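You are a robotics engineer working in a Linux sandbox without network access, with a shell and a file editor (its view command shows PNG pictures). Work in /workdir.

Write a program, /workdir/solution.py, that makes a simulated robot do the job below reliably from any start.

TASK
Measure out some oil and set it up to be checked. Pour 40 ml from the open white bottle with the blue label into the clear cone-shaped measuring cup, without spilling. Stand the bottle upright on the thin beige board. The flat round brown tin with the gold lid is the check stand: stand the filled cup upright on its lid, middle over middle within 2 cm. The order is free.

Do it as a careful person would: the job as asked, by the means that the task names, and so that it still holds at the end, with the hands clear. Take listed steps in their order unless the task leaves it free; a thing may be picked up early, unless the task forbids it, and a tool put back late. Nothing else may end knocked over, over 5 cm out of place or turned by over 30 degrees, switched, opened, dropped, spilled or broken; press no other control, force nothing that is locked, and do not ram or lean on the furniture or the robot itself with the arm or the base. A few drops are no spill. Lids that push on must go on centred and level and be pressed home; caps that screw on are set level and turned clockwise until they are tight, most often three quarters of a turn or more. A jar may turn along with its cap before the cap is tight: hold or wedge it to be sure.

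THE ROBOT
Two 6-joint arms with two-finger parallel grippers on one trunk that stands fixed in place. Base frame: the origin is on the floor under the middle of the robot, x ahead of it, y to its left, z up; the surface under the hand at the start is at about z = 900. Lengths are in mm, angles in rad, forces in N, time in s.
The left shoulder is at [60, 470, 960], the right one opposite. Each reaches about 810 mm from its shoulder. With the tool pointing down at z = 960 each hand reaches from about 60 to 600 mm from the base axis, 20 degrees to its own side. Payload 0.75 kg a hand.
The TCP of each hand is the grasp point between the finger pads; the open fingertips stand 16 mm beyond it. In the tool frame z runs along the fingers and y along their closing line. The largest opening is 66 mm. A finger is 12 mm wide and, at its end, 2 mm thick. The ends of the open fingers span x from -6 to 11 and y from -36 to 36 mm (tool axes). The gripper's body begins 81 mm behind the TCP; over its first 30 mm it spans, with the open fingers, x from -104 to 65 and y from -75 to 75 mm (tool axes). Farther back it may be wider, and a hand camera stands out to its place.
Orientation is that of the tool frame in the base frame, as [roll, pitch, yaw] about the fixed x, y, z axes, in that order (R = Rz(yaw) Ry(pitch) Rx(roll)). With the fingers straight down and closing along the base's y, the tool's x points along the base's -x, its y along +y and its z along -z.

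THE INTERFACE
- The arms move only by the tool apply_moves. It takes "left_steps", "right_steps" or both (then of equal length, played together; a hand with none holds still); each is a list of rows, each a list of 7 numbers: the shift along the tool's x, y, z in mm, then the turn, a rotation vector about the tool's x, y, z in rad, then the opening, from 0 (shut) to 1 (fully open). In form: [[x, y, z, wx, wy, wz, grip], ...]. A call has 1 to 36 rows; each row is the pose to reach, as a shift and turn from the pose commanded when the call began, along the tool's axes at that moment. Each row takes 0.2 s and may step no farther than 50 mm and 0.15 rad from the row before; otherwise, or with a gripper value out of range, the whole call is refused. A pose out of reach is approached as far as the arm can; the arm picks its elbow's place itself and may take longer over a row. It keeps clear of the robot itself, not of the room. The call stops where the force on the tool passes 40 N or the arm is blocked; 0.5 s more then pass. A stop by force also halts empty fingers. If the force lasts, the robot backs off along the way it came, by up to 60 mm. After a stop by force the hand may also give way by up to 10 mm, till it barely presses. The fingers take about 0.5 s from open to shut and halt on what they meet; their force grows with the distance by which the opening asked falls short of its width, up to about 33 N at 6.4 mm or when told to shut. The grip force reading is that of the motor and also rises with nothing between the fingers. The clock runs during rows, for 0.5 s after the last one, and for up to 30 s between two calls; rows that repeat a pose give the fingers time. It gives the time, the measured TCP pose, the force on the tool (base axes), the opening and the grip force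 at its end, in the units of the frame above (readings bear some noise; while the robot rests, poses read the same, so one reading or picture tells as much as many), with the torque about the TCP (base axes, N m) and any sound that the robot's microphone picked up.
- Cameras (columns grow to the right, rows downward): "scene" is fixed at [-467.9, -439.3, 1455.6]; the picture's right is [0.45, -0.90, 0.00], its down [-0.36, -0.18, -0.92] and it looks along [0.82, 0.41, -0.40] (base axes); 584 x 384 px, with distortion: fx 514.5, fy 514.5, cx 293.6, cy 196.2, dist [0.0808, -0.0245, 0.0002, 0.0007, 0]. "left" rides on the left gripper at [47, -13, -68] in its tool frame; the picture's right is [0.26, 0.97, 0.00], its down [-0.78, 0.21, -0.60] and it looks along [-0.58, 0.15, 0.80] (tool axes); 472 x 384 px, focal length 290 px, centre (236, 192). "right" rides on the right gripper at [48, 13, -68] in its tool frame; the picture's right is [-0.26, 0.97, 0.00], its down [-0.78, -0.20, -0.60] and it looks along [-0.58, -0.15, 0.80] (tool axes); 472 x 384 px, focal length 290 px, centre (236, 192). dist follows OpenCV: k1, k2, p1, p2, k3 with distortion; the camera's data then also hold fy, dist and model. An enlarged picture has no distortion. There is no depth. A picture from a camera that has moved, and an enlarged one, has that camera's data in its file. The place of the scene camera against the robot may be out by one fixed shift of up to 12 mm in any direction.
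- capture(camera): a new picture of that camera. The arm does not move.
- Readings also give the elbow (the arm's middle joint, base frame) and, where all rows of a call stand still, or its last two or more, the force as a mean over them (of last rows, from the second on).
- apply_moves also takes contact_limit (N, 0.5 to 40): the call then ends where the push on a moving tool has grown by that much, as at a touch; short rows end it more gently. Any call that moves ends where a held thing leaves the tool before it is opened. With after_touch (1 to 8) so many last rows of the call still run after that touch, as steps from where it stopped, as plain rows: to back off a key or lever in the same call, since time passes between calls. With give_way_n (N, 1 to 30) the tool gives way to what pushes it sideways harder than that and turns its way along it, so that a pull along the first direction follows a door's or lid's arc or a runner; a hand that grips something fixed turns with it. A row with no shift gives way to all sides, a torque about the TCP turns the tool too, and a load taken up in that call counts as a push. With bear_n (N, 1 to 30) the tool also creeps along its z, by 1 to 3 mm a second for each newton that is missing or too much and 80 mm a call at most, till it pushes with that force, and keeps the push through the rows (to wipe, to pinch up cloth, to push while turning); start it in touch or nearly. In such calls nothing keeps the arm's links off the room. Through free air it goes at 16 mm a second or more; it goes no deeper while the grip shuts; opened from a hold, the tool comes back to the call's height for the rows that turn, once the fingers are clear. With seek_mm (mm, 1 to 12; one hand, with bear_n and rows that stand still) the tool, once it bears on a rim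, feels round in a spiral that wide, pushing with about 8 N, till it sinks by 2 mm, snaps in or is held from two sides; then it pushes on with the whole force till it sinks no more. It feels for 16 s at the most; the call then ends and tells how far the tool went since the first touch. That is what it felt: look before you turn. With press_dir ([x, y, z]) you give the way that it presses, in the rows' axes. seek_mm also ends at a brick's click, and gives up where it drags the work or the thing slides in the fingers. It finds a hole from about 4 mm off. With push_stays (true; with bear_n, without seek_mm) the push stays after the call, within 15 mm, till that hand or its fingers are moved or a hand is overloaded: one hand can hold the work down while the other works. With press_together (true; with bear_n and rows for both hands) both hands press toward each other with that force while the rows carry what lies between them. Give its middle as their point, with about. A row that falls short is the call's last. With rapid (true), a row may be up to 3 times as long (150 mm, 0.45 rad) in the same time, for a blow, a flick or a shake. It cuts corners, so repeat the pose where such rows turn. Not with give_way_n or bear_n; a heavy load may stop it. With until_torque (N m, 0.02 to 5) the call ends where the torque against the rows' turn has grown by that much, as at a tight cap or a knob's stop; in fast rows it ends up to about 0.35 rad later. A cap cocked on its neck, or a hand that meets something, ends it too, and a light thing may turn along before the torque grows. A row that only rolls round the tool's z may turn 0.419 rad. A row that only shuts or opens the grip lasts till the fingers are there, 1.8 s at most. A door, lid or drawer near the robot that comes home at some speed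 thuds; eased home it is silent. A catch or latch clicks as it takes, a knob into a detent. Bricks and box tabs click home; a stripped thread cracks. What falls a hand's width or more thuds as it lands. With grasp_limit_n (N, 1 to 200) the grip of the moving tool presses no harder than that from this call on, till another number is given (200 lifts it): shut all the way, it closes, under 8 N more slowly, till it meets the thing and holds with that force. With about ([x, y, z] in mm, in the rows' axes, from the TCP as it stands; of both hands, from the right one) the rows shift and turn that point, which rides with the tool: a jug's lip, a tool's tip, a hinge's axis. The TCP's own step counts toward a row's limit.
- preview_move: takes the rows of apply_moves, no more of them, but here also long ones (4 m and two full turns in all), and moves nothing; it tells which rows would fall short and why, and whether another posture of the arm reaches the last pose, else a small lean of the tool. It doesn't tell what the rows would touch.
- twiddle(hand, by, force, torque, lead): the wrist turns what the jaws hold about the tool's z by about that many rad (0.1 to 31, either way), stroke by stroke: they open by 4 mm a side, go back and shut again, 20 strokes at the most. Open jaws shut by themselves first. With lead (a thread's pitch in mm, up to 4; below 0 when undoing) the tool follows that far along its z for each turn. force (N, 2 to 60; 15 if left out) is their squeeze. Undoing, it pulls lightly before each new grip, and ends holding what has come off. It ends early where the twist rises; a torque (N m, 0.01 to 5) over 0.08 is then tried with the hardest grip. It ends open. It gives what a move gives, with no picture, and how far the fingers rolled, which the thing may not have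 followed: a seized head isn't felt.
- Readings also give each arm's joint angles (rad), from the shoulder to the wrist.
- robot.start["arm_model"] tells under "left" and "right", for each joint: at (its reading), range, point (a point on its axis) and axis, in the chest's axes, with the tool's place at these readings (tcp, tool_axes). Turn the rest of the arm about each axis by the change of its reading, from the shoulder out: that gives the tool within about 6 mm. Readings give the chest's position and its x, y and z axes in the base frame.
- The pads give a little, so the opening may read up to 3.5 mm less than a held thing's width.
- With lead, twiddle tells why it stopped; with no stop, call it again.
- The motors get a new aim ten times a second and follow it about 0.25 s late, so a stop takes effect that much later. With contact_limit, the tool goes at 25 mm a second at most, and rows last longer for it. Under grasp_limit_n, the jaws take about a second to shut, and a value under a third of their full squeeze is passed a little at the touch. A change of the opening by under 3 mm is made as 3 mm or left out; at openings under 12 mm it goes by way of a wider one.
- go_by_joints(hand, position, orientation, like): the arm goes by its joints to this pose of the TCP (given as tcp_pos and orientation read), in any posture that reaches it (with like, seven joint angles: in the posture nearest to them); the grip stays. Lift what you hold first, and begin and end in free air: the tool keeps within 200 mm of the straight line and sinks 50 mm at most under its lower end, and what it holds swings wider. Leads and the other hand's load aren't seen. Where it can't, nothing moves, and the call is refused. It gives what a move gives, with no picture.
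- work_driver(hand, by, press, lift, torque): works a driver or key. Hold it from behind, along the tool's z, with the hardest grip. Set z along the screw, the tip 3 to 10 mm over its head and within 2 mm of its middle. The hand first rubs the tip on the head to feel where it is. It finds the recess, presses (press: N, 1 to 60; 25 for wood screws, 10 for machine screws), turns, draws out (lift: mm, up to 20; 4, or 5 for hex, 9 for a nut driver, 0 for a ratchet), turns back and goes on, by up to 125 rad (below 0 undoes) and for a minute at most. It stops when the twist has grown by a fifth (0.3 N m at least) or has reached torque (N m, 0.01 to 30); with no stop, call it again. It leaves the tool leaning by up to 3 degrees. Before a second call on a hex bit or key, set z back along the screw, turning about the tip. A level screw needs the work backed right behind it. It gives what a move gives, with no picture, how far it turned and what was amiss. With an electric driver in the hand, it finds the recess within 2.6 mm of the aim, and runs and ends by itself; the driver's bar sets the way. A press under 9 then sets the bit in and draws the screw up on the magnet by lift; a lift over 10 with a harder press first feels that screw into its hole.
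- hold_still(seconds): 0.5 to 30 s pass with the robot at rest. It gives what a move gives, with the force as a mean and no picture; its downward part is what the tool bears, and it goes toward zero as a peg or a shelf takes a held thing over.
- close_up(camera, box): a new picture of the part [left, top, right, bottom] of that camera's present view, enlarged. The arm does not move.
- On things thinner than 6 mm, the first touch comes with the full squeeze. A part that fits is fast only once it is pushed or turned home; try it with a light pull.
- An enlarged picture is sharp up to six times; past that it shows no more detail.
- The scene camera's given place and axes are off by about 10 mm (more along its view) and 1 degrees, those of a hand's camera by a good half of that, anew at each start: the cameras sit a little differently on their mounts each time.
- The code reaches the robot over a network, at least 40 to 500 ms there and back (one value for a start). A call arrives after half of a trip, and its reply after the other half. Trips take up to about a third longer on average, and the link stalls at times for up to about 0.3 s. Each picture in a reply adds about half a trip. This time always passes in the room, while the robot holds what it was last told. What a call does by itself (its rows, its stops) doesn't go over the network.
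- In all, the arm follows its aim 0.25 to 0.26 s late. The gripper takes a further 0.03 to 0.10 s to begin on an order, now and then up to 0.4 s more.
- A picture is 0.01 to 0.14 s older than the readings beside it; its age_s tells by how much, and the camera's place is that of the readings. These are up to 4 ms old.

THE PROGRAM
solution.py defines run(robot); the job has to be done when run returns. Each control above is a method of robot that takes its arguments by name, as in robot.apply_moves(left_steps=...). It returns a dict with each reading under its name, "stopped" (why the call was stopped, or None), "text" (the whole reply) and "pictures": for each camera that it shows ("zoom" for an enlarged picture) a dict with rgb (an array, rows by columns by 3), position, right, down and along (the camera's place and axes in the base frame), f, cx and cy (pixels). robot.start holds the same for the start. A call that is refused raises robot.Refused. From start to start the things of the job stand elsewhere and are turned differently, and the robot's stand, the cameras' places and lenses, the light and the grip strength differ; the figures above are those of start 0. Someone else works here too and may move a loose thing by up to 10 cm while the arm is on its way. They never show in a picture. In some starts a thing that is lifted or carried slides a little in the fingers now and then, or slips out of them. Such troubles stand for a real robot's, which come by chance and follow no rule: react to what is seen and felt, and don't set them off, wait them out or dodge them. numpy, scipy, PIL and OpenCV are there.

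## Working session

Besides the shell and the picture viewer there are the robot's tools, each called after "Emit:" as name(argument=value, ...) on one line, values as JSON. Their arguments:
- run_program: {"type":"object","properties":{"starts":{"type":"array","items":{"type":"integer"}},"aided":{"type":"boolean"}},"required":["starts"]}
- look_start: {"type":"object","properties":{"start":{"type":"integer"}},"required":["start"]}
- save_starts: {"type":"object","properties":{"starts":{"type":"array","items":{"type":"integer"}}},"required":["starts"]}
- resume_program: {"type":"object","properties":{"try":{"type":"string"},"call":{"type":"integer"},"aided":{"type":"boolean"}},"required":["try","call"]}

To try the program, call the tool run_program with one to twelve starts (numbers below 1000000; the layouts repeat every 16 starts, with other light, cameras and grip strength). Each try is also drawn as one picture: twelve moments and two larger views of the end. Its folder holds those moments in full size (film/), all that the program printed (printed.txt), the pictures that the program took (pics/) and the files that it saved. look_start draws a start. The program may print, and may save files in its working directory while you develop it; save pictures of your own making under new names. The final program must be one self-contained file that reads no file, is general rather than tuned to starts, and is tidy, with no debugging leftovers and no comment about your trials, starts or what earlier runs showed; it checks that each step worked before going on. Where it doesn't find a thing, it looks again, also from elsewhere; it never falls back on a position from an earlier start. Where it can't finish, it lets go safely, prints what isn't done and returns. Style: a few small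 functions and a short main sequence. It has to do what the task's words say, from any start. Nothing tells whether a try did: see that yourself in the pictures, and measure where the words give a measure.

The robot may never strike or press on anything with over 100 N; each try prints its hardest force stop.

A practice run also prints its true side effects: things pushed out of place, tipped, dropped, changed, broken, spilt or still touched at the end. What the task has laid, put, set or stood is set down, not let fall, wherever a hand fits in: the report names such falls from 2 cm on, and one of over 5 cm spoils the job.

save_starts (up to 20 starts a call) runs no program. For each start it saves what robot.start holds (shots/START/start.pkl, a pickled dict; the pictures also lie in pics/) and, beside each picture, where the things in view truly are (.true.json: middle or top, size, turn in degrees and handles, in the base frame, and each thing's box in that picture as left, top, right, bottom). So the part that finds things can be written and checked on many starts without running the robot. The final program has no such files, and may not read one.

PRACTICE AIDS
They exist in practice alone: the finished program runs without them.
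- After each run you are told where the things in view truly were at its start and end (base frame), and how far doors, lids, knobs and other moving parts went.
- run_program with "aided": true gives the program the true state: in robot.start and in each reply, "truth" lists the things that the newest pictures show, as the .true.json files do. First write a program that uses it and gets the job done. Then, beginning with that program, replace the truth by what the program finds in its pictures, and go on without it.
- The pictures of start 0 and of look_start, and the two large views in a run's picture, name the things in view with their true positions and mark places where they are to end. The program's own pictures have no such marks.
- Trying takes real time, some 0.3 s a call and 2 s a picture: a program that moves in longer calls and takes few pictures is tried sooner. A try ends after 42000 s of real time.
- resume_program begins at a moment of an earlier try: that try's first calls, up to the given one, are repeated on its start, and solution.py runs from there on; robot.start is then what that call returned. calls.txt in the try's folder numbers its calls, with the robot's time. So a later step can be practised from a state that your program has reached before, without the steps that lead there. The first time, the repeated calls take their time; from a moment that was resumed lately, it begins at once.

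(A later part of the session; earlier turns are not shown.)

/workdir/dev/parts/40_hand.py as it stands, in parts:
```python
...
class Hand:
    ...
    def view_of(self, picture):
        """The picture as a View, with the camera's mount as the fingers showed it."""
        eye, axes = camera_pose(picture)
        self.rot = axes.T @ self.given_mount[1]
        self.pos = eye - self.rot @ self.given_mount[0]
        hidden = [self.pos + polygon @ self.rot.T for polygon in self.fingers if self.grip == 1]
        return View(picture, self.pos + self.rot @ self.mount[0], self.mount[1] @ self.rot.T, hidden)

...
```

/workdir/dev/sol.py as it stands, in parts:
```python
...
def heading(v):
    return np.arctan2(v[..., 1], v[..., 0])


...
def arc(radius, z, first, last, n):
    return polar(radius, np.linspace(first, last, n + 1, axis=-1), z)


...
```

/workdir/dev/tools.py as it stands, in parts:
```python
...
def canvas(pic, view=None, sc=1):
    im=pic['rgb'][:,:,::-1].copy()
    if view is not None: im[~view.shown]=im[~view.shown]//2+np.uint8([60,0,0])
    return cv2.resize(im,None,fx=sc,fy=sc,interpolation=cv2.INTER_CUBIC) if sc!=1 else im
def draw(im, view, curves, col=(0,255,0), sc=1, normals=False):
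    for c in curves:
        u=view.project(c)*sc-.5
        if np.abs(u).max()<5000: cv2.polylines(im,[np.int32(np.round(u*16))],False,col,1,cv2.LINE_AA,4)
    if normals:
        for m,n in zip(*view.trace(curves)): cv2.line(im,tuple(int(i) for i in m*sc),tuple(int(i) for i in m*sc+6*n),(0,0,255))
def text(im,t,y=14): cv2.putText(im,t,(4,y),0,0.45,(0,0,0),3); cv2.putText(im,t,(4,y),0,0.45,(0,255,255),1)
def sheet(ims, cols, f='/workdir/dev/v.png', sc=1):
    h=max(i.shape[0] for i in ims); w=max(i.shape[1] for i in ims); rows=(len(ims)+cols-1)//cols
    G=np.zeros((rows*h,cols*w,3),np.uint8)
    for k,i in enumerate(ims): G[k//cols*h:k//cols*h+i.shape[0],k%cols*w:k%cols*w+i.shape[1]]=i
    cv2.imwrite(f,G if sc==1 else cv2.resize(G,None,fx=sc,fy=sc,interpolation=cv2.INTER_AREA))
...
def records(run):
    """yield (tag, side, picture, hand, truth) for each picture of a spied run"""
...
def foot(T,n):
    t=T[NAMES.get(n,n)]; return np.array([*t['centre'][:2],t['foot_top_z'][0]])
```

View /workdir/dev/v.png

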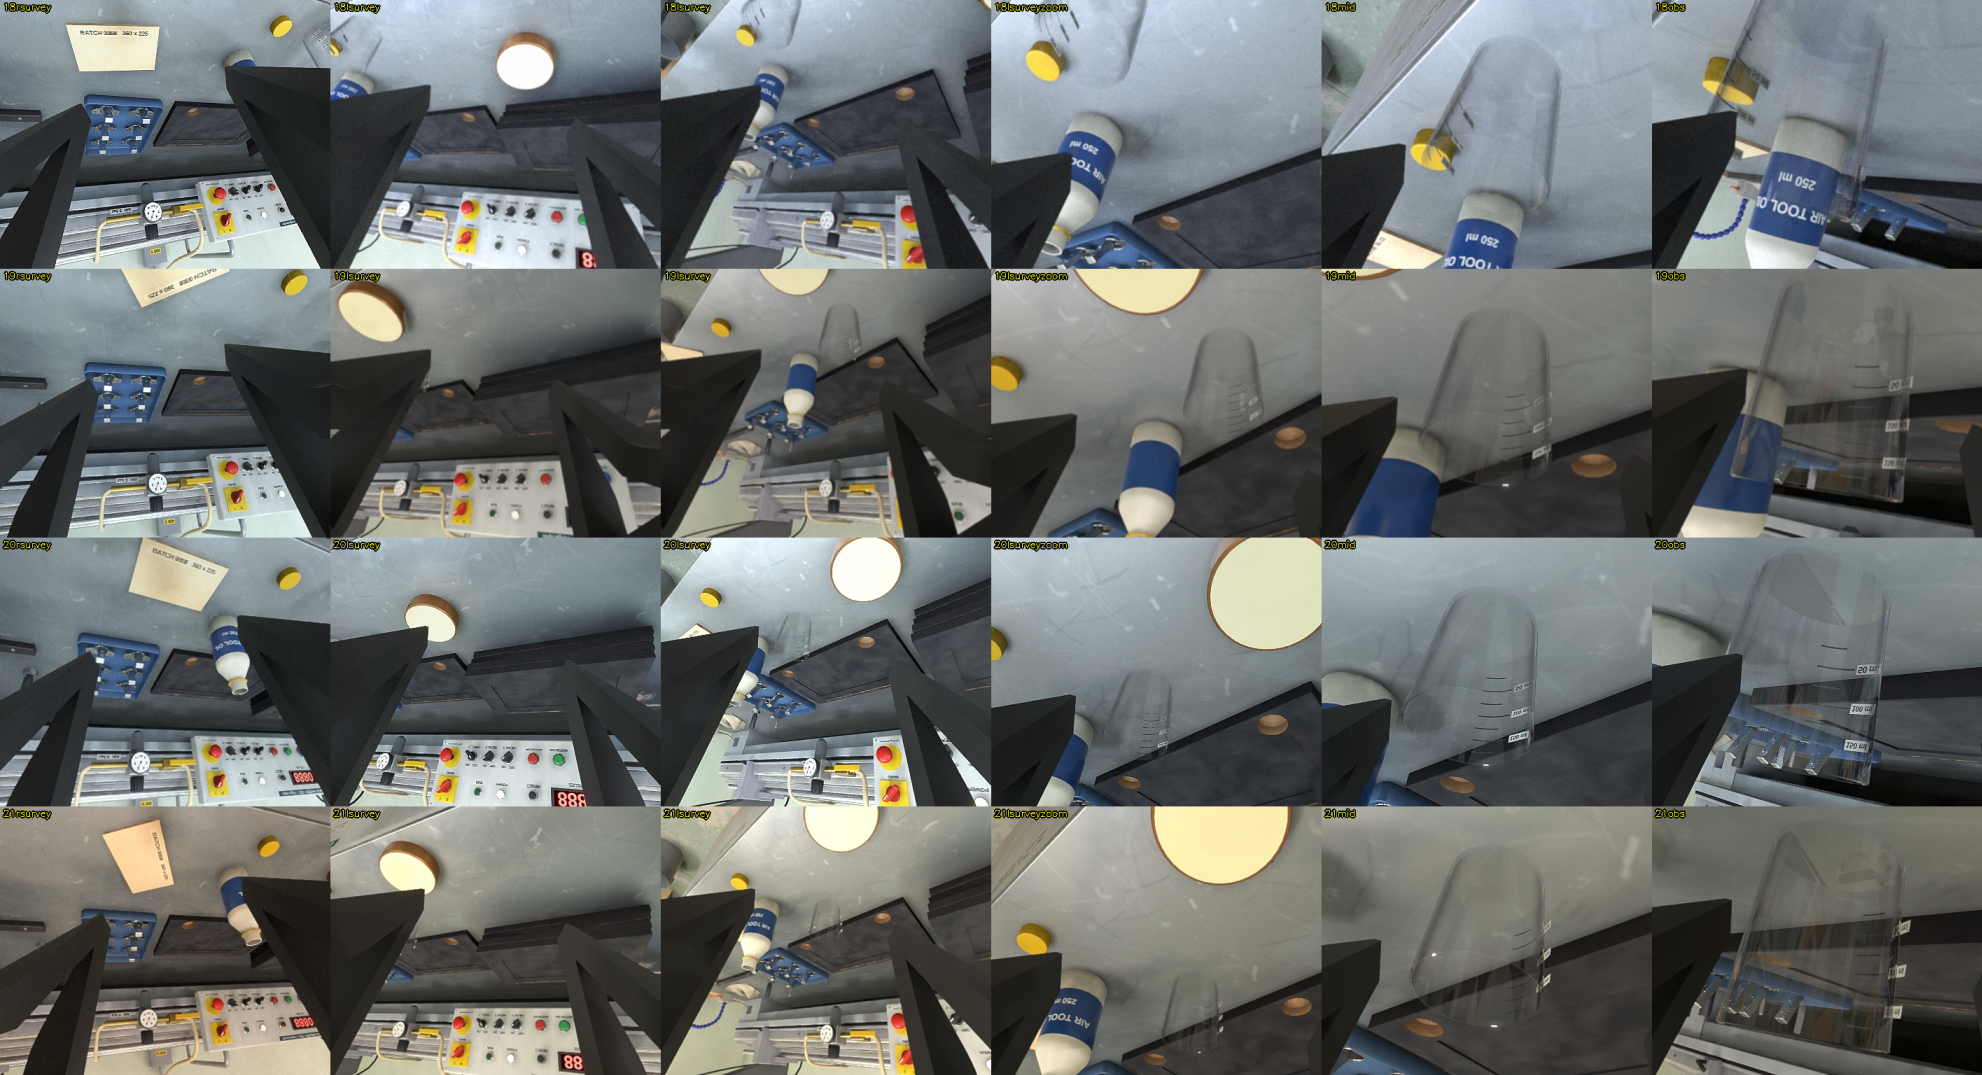

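```bash
cd /workdir/dev; cat > t2.py <<'E'
from tools import *
ims=[]
for s in (16,17,22,24):
    R=list(records(f'/workdir/runs/010_start{s}'))
    for k in (10,12):
        tag,side,pic,h,T=R[k]; v=h.view_of(pic); c=foot(T,'cup')
        b=foot(T,'bottle')
        im=canvas(pic,sc=1); im=np.clip((im.astype(float)-np.median(im))*2+128,0,255).astype(np.uint8)
        text(im,f"{s} {tag} yaw {T['measuring cup']['yaw']} camaz {np.degrees(heading(v.eye-c)):.0f}")
        draw(im,v,[c+arc(33,75,0,6.3,40),c+arc(28,0,0,6.3,40)])
        ims.append(im)
sheet(ims,4)
E
python3 t2.py
```

```text
(no output)
```

View /workdir/dev/v.png

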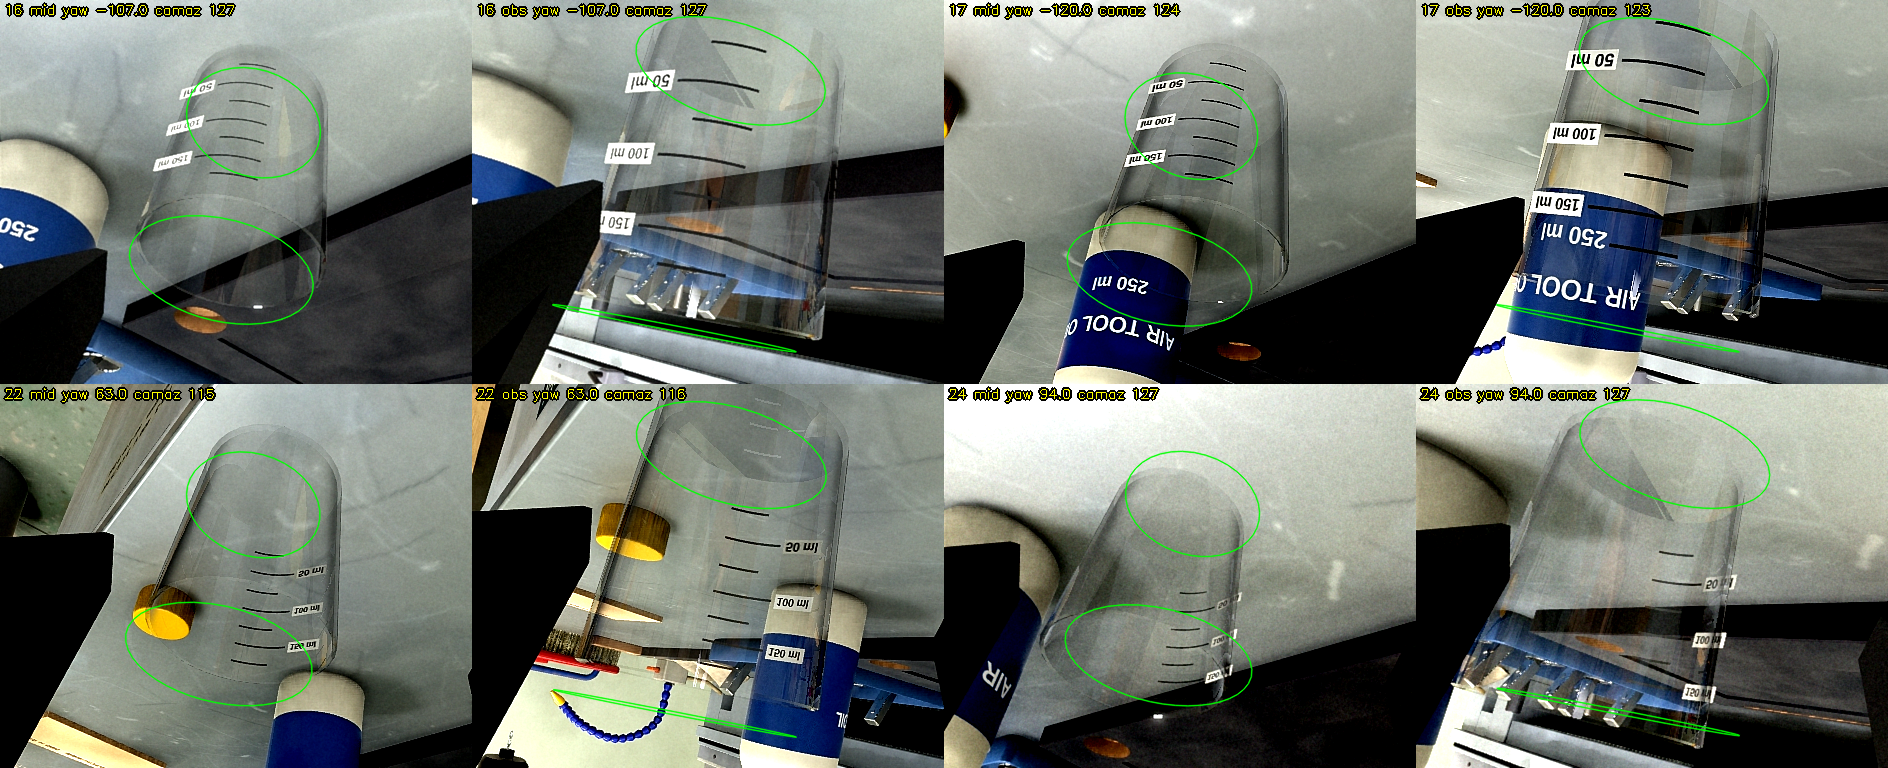

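```bash
cd /workdir; ls; ls dev dev/parts runs; cat dev/build.sh
```

```text
dev
pics
runs
shots
solution.py
start0
dev:
base.py
build.sh
e1.py
e2.py
e3.py
e4.py
e5.py
e6.py
fingerfit.py
fingerfit2.py
grid.py
m0.png
m1.png
m2.png
m3.png
montage.py
mounts.pkl
ov.py
parts
sol.py
spy.py
t1.py
t2.py
tools.py
v.png

dev/parts:
10_vision.py
20_things.py
40_hand.py

runs:
002_start7
003_start0
004_start7
005_start7
006_start7
007_start7
010_start16
010_start17
010_start18
010_start19
010_start20
010_start21
010_start22
010_start24
#!/bin/bash
cd /workdir; cat dev/parts/*.py > dev/sol.py; cat dev/sol.py "$@" > solution.py
```

```bash
cd /workdir; cat dev/parts/*.py
```

```text
"""Pour 40 ml of oil into the measuring cup, stand the bottle on the board and the cup on the tin.

The right hand handles the bottle. The left hand's camera watches the pour; then that hand carries the cup.
Things are found by matching their known shapes in the hands' pictures. Lengths are in mm, angles in rad.
"""
import cv2
import numpy as np
from scipy.ndimage import map_coordinates, maximum_filter
from scipy.optimize import least_squares, minimize
from scipy.spatial.transform import Rotation

BENCH = 900.0
UP = np.array([0.0, 0.0, 1.0])

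# Outline of an open finger (tool frame): along one edge to the tip, across the tip, back along the other edge.
FINGER = np.array([[17.8, 48.5, -20], [10.6, 32.8, 16], [0.4, 32.7, 16], [-11.7, 35.7, -20]])


class Trouble(Exception):
    """A step that cannot be finished."""


# ---------------------------------------------------------------- geometry

def turn(vector):
    return Rotation.from_rotvec(vector).as_matrix()


def unit(v):
    return v / np.linalg.norm(v, axis=-1, keepdims=True)


def heading(v):
    return np.arctan2(v[..., 1], v[..., 0])


def polar(radius, angle, z=0.0):
    return np.stack(np.broadcast_arrays(radius * np.cos(angle), radius * np.sin(angle), z), axis=-1)


def line(a, b, n):
    return np.linspace(a, b, n + 1, axis=-2)


def arc(radius, z, first, last, n):
    return polar(radius, np.linspace(first, last, n + 1, axis=-1), z)


def grid(*axes):
    return np.stack(np.meshgrid(*axes, indexing="ij"), axis=-1).reshape(-1, len(axes)).astype(float)


def steps(reach, step):
    return np.arange(-reach, reach + step / 2, step)


# ---------------------------------------------------------------- pictures

class View:
    """A picture with its camera. What the fingers hide reads as NaN."""

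    def __init__(self, picture, eye, axes, hidden=()):
        self.eye, self.axes, self.f = eye, axes, picture["f"]
        self.centre = np.array([picture["cx"], picture["cy"]])
        rgb = cv2.GaussianBlur(picture["rgb"].astype(np.float32), (0, 0), 0.7)
        mask = np.zeros(rgb.shape[:2], np.uint8)
        for polygon in hidden:
            cv2.fillPoly(mask, [np.int32(self.project(polygon))], 1)
        self.shown = cv2.dilate(mask, np.ones((5, 5), np.uint8)) == 0
        self.light = np.log(rgb.mean(axis=2) + 10)
        self.warm = (rgb[..., 0] - rgb[..., 2]) / (rgb.sum(axis=2) + 30)

    def project(self, points):
        q = (points - self.eye) @ self.axes.T
        return self.centre + self.f * q[..., :2] / np.maximum(q[..., 2:], 1e-3)

    def scale(self, points):
        """Pixels to the mm at these points."""
        return self.f / np.maximum((points - self.eye) @ self.axes[2], 1e-3)

    def sample(self, channel, pixels):
        where = [pixels[..., 1] - 0.5, pixels[..., 0] - 0.5]
        return map_coordinates(np.where(self.shown, channel, np.nan), where, order=1, cval=np.nan)

    def trace(self, curves):
        """Middles of the curves' segments in the picture, and their normals (to the left of the way)."""
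        ends = [self.project(curve) for curve in curves]
        middle = np.concatenate([e[..., 1:, :] + e[..., :-1, :] for e in ends], axis=-2) / 2
        way = unit(np.concatenate([np.diff(e, axis=-2) for e in ends], axis=-2) + 1e-9)
        return middle, way[..., ::-1] * [1, -1]

    def contrast(self, channel, curves, gap):
        """How much higher the channel is on the curves' left than on their right, gap pixels to each side."""
        middle, normal = self.trace(curves)
        return self.sample(channel, middle + gap * normal) - self.sample(channel, middle - gap * normal)


def fit_edges(view, channel, outline, spread, strong, reach):
    """Bend outline(x) onto edges that have the higher channel value on their left.

    x starts at zero and is held there by spread. Returns x and the share of the outline that lies on an edge."""
    x = np.zeros(len(spread))
    for reach in np.maximum(reach * np.array([1, 0.6, 0.35, 0.2, 0.1]), 2):
        middle, normal = view.trace(outline(x))
        offsets = steps(np.ceil(reach) + 1.5, 0.5)
        profile = view.sample(channel, middle[:, None] + normal[:, None] * offsets[:, None])
        rise = np.nan_to_num(profile[:, 6:] - profile[:, :-6])
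        offsets, top = offsets[3:-3], rise.max(axis=1)
        near = np.abs(offsets - offsets[rise.argmax(axis=1), None]) <= 1.5
        crest = np.maximum(rise - 0.5 * top[:, None], 0) * near + 1e-9
        edge = middle + normal * (crest @ offsets / crest.sum(axis=1))[:, None]
        weight = np.clip(top / strong, 0, 1)

        def misses(x):
            return ((view.trace(outline(x))[0] - edge) * normal).sum(axis=1)

        def residuals(x):
            return np.r_[weight * np.arcsinh(2 * misses(x)), x / spread]

        x = least_squares(residuals, x, x_scale=spread, max_nfev=12).x
    return x, np.mean((weight > 0.5) & (np.abs(misses(x)) < 1.5))


# ---------------------------------------------------------------- the opaque things
# An outline is given about the thing's foot, for an eye at a given place, with the warmer colour on its left.

def drum(eye, radius, low, high, over_top, n=10):
    """An upright cylinder, anticlockwise; its upper edge is the far one (over_top) or the near one."""
    way = heading(eye)
    half = np.arccos(np.minimum(radius / np.linalg.norm(eye[..., :2], axis=-1), 1))
    foot = arc(radius, low, way - half, way + half, n)
    top = arc(radius, high, way + half, way - half + 2 * np.pi * over_top, n)
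    return [foot, line(foot[..., -1, :], top[..., 0, :], n), top, line(top[..., -1, :], foot[..., 0, :], n)]


def bottle_outline(eye, yaw):
    return [curve[..., ::-1, :] for curve in drum(eye, BOTTLE_RADIUS, *LABEL, over_top=False)]


# ---------------------------------------------------------------- the hands

def aim(azimuth, pitch, roll=0.0):
    """Tool axes with the fingers along azimuth and pitched down, then rolled about them."""
    z, y = polar(np.cos(pitch), azimuth, -np.sin(pitch)), polar(1, azimuth + np.pi / 2)
    return np.column_stack([np.cross(y, z), y, z]) @ turn(roll * UP)


def camera_pose(picture):
    u, _, v = np.linalg.svd([picture["right"], picture["down"], picture["along"]])
    return np.array(picture["position"], float), u @ v


class Hand:
    def __init__(self, robot, side):
        self.robot, self.side, self.grip = robot, side, 1.0
        start = robot.start
        self.shoulder = np.array(start["chest position"]) + start["arm_model"][side]["point"][1]
        self.read(start)
        self.home = self.pos, self.rot
        self.whole = start["pictures"][side]
        eye, axes = camera_pose(self.whole)
        self.given_mount = self.mount = (eye - self.pos) @ self.rot, axes @ self.rot
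        self.fingers = []

    def read(self, reply):
        self.pos = np.array(reply[self.side + "_tcp_pos"], float)
        self.rot = Rotation.from_euler("xyz", reply[self.side + "_orientation"]).as_matrix()
        self.opening = reply[self.side + "_opening"]
        return reply

    def azimuth(self, point):
        return heading(point - self.shoulder)

    def play(self, rows, **options):
        rows = [[*map(float, row), self.grip] for row in rows]
        return self.read(self.robot.apply_moves(**{self.side + "_steps": rows}, **options))

    def shift(self, pos, rot, speed=30.0):
        """One straight move, by as much as the pose read falls short; speed is in mm a row."""
        way = np.r_[(pos - self.pos) @ self.rot, Rotation.from_matrix(self.rot.T @ rot).as_rotvec()]
        rows = max(np.linalg.norm(way[:3]) / speed, np.linalg.norm(way[3:]) / min(speed / 200, 0.14), 1)
        return self.play(line(0 * way, way, min(int(np.ceil(rows)), 36))[1:])

    def go(self, pos, rot, speed=30.0, within=5.0, tries=4):
        """Move, and make up for what the soft joints leave undone."""
        for _ in range(tries):
            reply = self.shift(pos, rot, speed)
            if reply["stopped"] or np.linalg.norm(pos - self.pos) < within:
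                break
        return reply

    def view_of(self, picture):
        """The picture as a View, with the camera's mount as the fingers showed it."""
        eye, axes = camera_pose(picture)
        self.rot = axes.T @ self.given_mount[1]
        self.pos = eye - self.rot @ self.given_mount[0]
        hidden = [self.pos + polygon @ self.rot.T for polygon in self.fingers if self.grip == 1]
        return View(picture, self.pos + self.rot @ self.mount[0], self.mount[1] @ self.rot.T, hidden)

    def look(self, at=None, across=None):
        """A new view; with a point and a size in mm, an enlarged one of that part."""
        if at is None:
            return self.view_of(self.robot.capture(camera=self.side)["pictures"][self.side])
        whole = self.whole
        q = self.mount[1] @ ((at - self.pos) @ self.rot - self.mount[0])
        size = np.array(whole["rgb"].shape[1::-1], float)
        half = size / 2 * np.clip(across * whole["f"] / max(q[2], 1) / size[1], 0.2, 1)
        middle = np.clip([whole["cx"], whole["cy"]] + whole["f"] * q[:2] / max(q[2], 1), half, size - half)
        box = [int(round(v)) for v in (*(middle - half), *(middle + half))]
        return self.view_of(self.robot.close_up(camera=self.side, box=box)["pictures"]["zoom"])

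    def vantage(self, point, distance, elevation, swing=0.0):
        """The pose from which the camera sees the point just beyond the fingertips."""
        reach = np.linalg.norm((point - self.shoulder)[:2])
        elevation = max(elevation, np.arccos(np.clip((reach - 120) / distance, 0, 1)))
        way = self.azimuth(point) + swing
        rot = aim(way, min(elevation + 0.37, np.pi / 2))
        eye = point - polar(distance * np.cos(elevation), way, -distance * np.sin(elevation))
        return eye - rot @ self.mount[0], rot

    def calibrate(self, picture):
        """Find how the camera really sits on the gripper, from the outline of the open fingers."""
        eye, axes = self.given_mount
        view = View(picture, eye, axes)
        edges = [line(a, b, n) for finger in (FINGER[::-1], FINGER * [1, -1, 1])
                 for a, b, n in zip(finger, finger[1:], (12, 5, 12))]
        shifts = grid(steps(18, 2), steps(14, 2), steps(15, 5))
        rise = view.contrast(view.light, [edge - shifts[:, None] for edge in edges], 4)
        eye_shift = shifts[np.clip(np.nan_to_num(rise), -0.5, 0.5).mean(axis=1).argmax()]
        x, share = fit_edges(view, view.light,
                             lambda x: [(edge - eye - eye_shift - x[:3]) @ turn(x[3:]) + eye for edge in edges],
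                             np.array([5, 5, 5, 0.006, 0.006, 0.006]), 0.4, 10)
        self.mount = eye + eye_shift + x[:3], axes @ turn(x[3:]).T
        whole = np.vstack([1.9 * FINGER[0] - 0.9 * FINGER[1], FINGER[1:3], 2.2 * FINGER[3] - 1.2 * FINGER[2], [-20, 70, -50]])
        self.fingers = [whole, whole * [1, -1, 1]]
        return share
```

```bash
cd /workdir; cat dev/spy.py dev/tools.py dev/e6.py dev/grid.py
```

```text
# ---- development only: record everything
import pickle as _pk
class Spy:
    def __init__(s, robot):
        s.r, s.start, s.Refused, s.log, s.tag = robot, robot.start, robot.Refused, [], ''
        s.log.append(dict(call='start', tag='', kw={}, r=robot.start))
        s.truth = {t['name']: t for t in robot.start.get('truth', [])}
    def __getattr__(s, n):
        def f(**kw):
            r = getattr(s.r, n)(**kw)
            s.log.append(dict(call=n, tag=s.tag, kw=kw, r={k: v for k, v in r.items() if k != 'text' or r['stopped']}))
            s.truth.update({t['name']: t for t in r.get('truth', [])})
            return r
        return f
    def save(s):
        _pk.dump(s.log, open('log.pkl', 'wb'))
    def foot(s, n):
        t = s.truth[n]; return np.array([*t['centre'][:2], t['foot_top_z'][0]])
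import sys, pickle, json, glob, time, numpy as np, cv2
sys.path.insert(0,'/workdir/dev')
import sol
from sol import *
class Fake:
    def __init__(s, start): s.start=start
def start(s): return pickle.load(open(f'/workdir/shots/{s}/start.pkl','rb'))
def hands(st):
    H={}
    for h in ('left','right'):
        H[h]=Hand(Fake(st),h); H[h].share=H[h].calibrate(st['pictures'][h])
    return H
def canvas(pic, view=None, sc=1):
    im=pic['rgb'][:,:,::-1].copy()
    if view is not None: im[~view.shown]=im[~view.shown]//2+np.uint8([60,0,0])
    return cv2.resize(im,None,fx=sc,fy=sc,interpolation=cv2.INTER_CUBIC) if sc!=1 else im
def draw(im, view, curves, col=(0,255,0), sc=1, normals=False):
    for c in curves:
        u=view.project(c)*sc-.5
        if np.abs(u).max()<5000: cv2.polylines(im,[np.int32(np.round(u*16))],False,col,1,cv2.LINE_AA,4)
    if normals:
        for m,n in zip(*view.trace(curves)): cv2.line(im,tuple(int(i) for i in m*sc),tuple(int(i) for i in m*sc+6*n),(0,0,255))
def text(im,t,y=14): cv2.putText(im,t,(4,y),0,0.45,(0,0,0),3); cv2.putText(im,t,(4,y),0,0.45,(0,255,255),1)
def sheet(ims, cols, f='/workdir/dev/v.png', sc=1):
    h=max(i.shape[0] for i in ims); w=max(i.shape[1] for i in ims); rows=(len(ims)+cols-1)//cols
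    G=np.zeros((rows*h,cols*w,3),np.uint8)
    for k,i in enumerate(ims): G[k//cols*h:k//cols*h+i.shape[0],k%cols*w:k%cols*w+i.shape[1]]=i
    cv2.imwrite(f,G if sc==1 else cv2.resize(G,None,fx=sc,fy=sc,interpolation=cv2.INTER_AREA))
np.set_printoptions(precision=2,suppress=True,linewidth=170)
NAMES=dict(bottle='oil bottle',cup='measuring cup',board='batch board',tin='wax tin')
def records(run):
    """yield (tag, side, picture, hand, truth) for each picture of a spied run"""
    log=pickle.load(open(run+'/log.pkl','rb')); st=log[0]['r']; H=hands(st)
    T={t['name']:t for t in st.get('truth',[])}
    for i,e in enumerate(log[1:]):
        T={**T,**{t['name']:t for t in e['r'].get('truth',[])}}
        if e['call']=='apply_moves':
            for h in H:
                if h+'_steps' in e['kw']: H[h].grip=e['kw'][h+'_steps'][-1][6]
        if e['call'] in ('capture','close_up') and e['kw']['camera']!='scene':
            side=e['kw']['camera']; pic=list(e['r']['pictures'].values())[0]
            yield e['tag'],side,pic,H[side],T
def foot(T,n):
    t=T[NAMES.get(n,n)]; return np.array([*t['centre'][:2],t['foot_top_z'][0]])
def run(robot):
    robot = Spy(robot)
    try:
        L, R = Hand(robot, 'left'), Hand(robot, 'right')
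        for h in (L, R): h.calibrate(h.whole)
        if L.pos[1] < 300: L.go(np.array([300, 400, 1180.]), aim(0, 1.5), speed=50, tries=1)
        for y in (-120, -270, -400):
            robot.tag = 'rsurvey'
            R.go(*R.vantage(np.array([400, y, 930.]), 380, 0.8), speed=50, tries=1); R.look()
        for y in (220, 100, 0, -100):
            P = np.array([410, y, 930.])
            robot.tag = 'lsurvey'
            L.go(*L.vantage(P, 380, 0.8), speed=50, tries=1); L.look()
            robot.tag = 'lsurveyzoom'
            if y < 200: L.look(P, 260)
        cup = robot.foot('measuring cup')
        robot.tag = 'mid'
        L.go(*L.vantage(cup+35*UP, 230, 0.7), speed=50, tries=1); L.look(cup+35*UP, 150)
        robot.tag = 'obs'
        az = L.azimuth(cup); rot = aim(az, 0.75)
        L.go(cup + polar(-150, az, 78) - rot@L.mount[0], rot); L.look(); L.look(cup+35*UP, 110)
    finally:
        robot.save()
import sys, cv2, numpy as np, os
# grid.py out cols scale files...
out, cols, sc = sys.argv[1], int(sys.argv[2]), float(sys.argv[3])
ims=[]
for f in sys.argv[4:]:
    im=cv2.imread(f)
    if sc!=1: im=cv2.resize(im,None,fx=sc,fy=sc,interpolation=cv2.INTER_CUBIC if sc>1 else cv2.INTER_AREA)
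    p=f.split('/'); cv2.putText(im,(p[-3][-10:]+' ' if len(p)>2 else '')+os.path.basename(f)[:-4],(4,14),0,0.45,(0,255,255),1)
    ims.append(im)
h=max(i.shape[0] for i in ims); w=max(i.shape[1] for i in ims)
rows=(len(ims)+cols-1)//cols
G=np.zeros((rows*h,cols*w,3),np.uint8)
for k,i in enumerate(ims): G[k//cols*h:k//cols*h+i.shape[0],k%cols*w:k%cols*w+i.shape[1]]=i
cv2.imwrite(out,G)
```

View /workdir/start0/pics/000_scene.png

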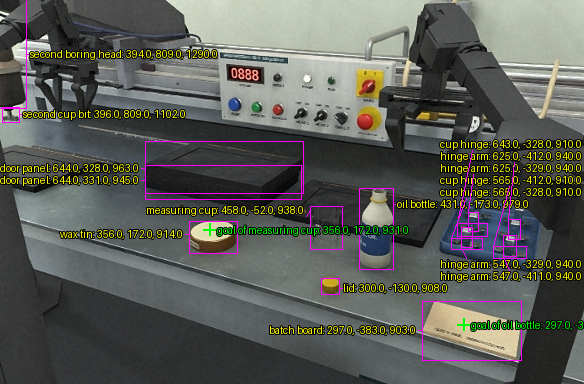

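```bash
cd /workdir; ls runs/007_start7/pics runs/003_start0/pics; python3 dev/grid.py dev/v.png 3 1.2 runs/003_start0/pics/009_zoom.png $(ls runs/007_start7/pics/*zoom.png | sed -n '1p;5p;8p;11p;14p'); cat shots/0/pics/*scene*.true.json | head -80
```

```text
runs/003_start0/pics:
000_left.json
000_left.png
000_right.json
000_right.png
000_scene.json
000_scene.png
001_zoom.json
001_zoom.png
005_left.json
005_left.png
008_left.json
008_left.png
009_zoom.json
009_zoom.png

runs/007_start7/pics:
000_left.json
000_left.png
000_right.json
000_right.png
000_scene.json
000_scene.png
012_right.json
012_right.png
017_zoom.json
017_zoom.png
024_zoom.json
024_zoom.png
026_zoom.json
026_zoom.png
029_zoom.json
029_zoom.png
031_zoom.json
031_zoom.png
033_zoom.json
033_zoom.png
035_zoom.json
035_zoom.png
038_zoom.json
038_zoom.png
040_zoom.json
040_zoom.png
042_zoom.json
042_zoom.png
044_zoom.json
044_zoom.png
046_zoom.json
046_zoom.png
049_zoom.json
049_zoom.png
052_zoom.json
052_zoom.png
053_left.json
053_left.png
{"time_s": 0.0, "things": [{"name": "oil bottle", "centre": [431.0, -173.0, 979.0], "size": [60.0, 60.0, 158.0], "yaw": -139.0, "tilt": 0, "foot_top_z": [900.0, 1058.0], "box": [359, 188, 393, 269]}, {"name": "measuring cup", "centre": [458.0, -52.0, 938.0], "size": [68.0, 66.0, 75.0], "yaw": -107.0, "tilt": 0, "foot_top_z": [900.0, 975.0], "box": [310, 206, 342, 249]}, {"name": "batch board", "centre": [297.0, -383.0, 903.0], "size": [140.0, 90.0, 6.0], "yaw": 90.0, "tilt": 0, "foot_top_z": [900.0, 906.0], "box": [422, 301, 521, 360]}, {"name": "wax tin", "centre": [356.0, 172.0, 914.0], "size": [100.0, 100.0, 28.0], "yaw": -110.0, "tilt": 0, "foot_top_z": [900.0, 928.0], "box": [189, 221, 237, 253]}, {"name": "lid", "centre": [300.0, -130.0, 908.0], "size": [32.0, 32.0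, 16.0], "yaw": -90.0, "tilt": 0, "foot_top_z": [900.0, 916.0], "box": [321, 278, 339, 294]}, {"name": "hinge arm", "centre": [547.0, -329.0, 940.0], "handles": [[539.0, -329.0, 954.0]], "moves": "turns", "axis": [-0.03, 1.0, 0.0], "pivot": [559.0, -328.0, 917.0], "now": -0.0, "shut_open": [0.0, 100.0], "box": [461, 227, 472, 247]}, {"name": "second cup bit", "centre": [396.0, 809.0, 1102.0], "moves": "turns", "axis": [0.0, 0.0, 1.0], "pivot": [396.0, 809.0, 1110.0], "now": 0.0, "shut_open": [0.0, 360.0], "box": [2, 107, 19, 122]}, {"name": "hinge arm", "centre": [547.0, -411.0, 940.0], "handles": [[539.0, -411.0, 954.0]], "moves": "turns", "axis": [0.05, 1.0, 0.0], "pivot": [559.0, -412.0, 917.0], "now": -0.0, "shut_open": [0.0, 100.0], "box": [503, 235, 516, 256]}, {"name": "second boring head", "centre": [394.0, 809.0, 1290.0], "moves": "slides", "axis": [0.0, 0.0, -1.0], "now": -0.0, "shut_open": [0.0, 192.0], "box": [-11, -5, 26, 108]}, {"name": "cup hinge", "centre": [565.0, -328.0, 910.0], "size": [62.0, 35.0, 13.0], "yaw": -88.0, "tilt": 0, "foot_top_z": [904.0, 917.0], "box": [451, 238, 482, 249]}, {"name": "cup hinge", "centre": [565.0, -412.0, 910.0], "size": [62.0, 35.0, 13.0], "yaw": -93.0, "tilt": 0, "foot_top_z": [904.0, 917.0], "box": [493, 246, 526, 258]}, {"name": "hinge arm", "centre": [625.0, -329.0, 940.0], "handles": [[617.0, -330.0, 954.0]], "moves": "turns", "axis": [-0.07, 1.0, 0.0], "pivot": [637.0, -329.0, 917.0], "now": -0.0, "shut_open": [0.0, 100.0], "box": [468, 212, 478, 231]}, {"name": "hinge arm", "centre": [625.0, -412.0, 940.0], "handles": [[617.0, -412.0, 954.0]], "moves": "turns", "axis": [0.0, 1.0, 0.0], "pivot": [637.0, -412.0, 917.0], "now": -0.0, "shut_open": [0.0, 100.0], "box": [508, 219, 520, 239]}, {"name": "door panel", "centre":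 [644.0, 328.0, 963.0], "size": [360.0, 225.0, 18.0], "yaw": -90.0, "tilt": 0, "foot_top_z": [954.0, 972.0], "box": [145, 141, 303, 193]}, {"name": "cup hinge", "centre": [643.0, -328.0, 910.0], "size": [62.0, 35.0, 13.0], "yaw": -86.0, "tilt": 0, "foot_top_z": [904.0, 917.0], "box": [457, 223, 487, 236]}, {"name": "door panel", "centre": [644.0, 331.0, 945.0], "size": [360.0, 225.0, 18.0], "yaw": -91.0, "tilt": 0, "foot_top_z": [936.0, 954.0], "box": [145, 165, 301, 199]}]}
```

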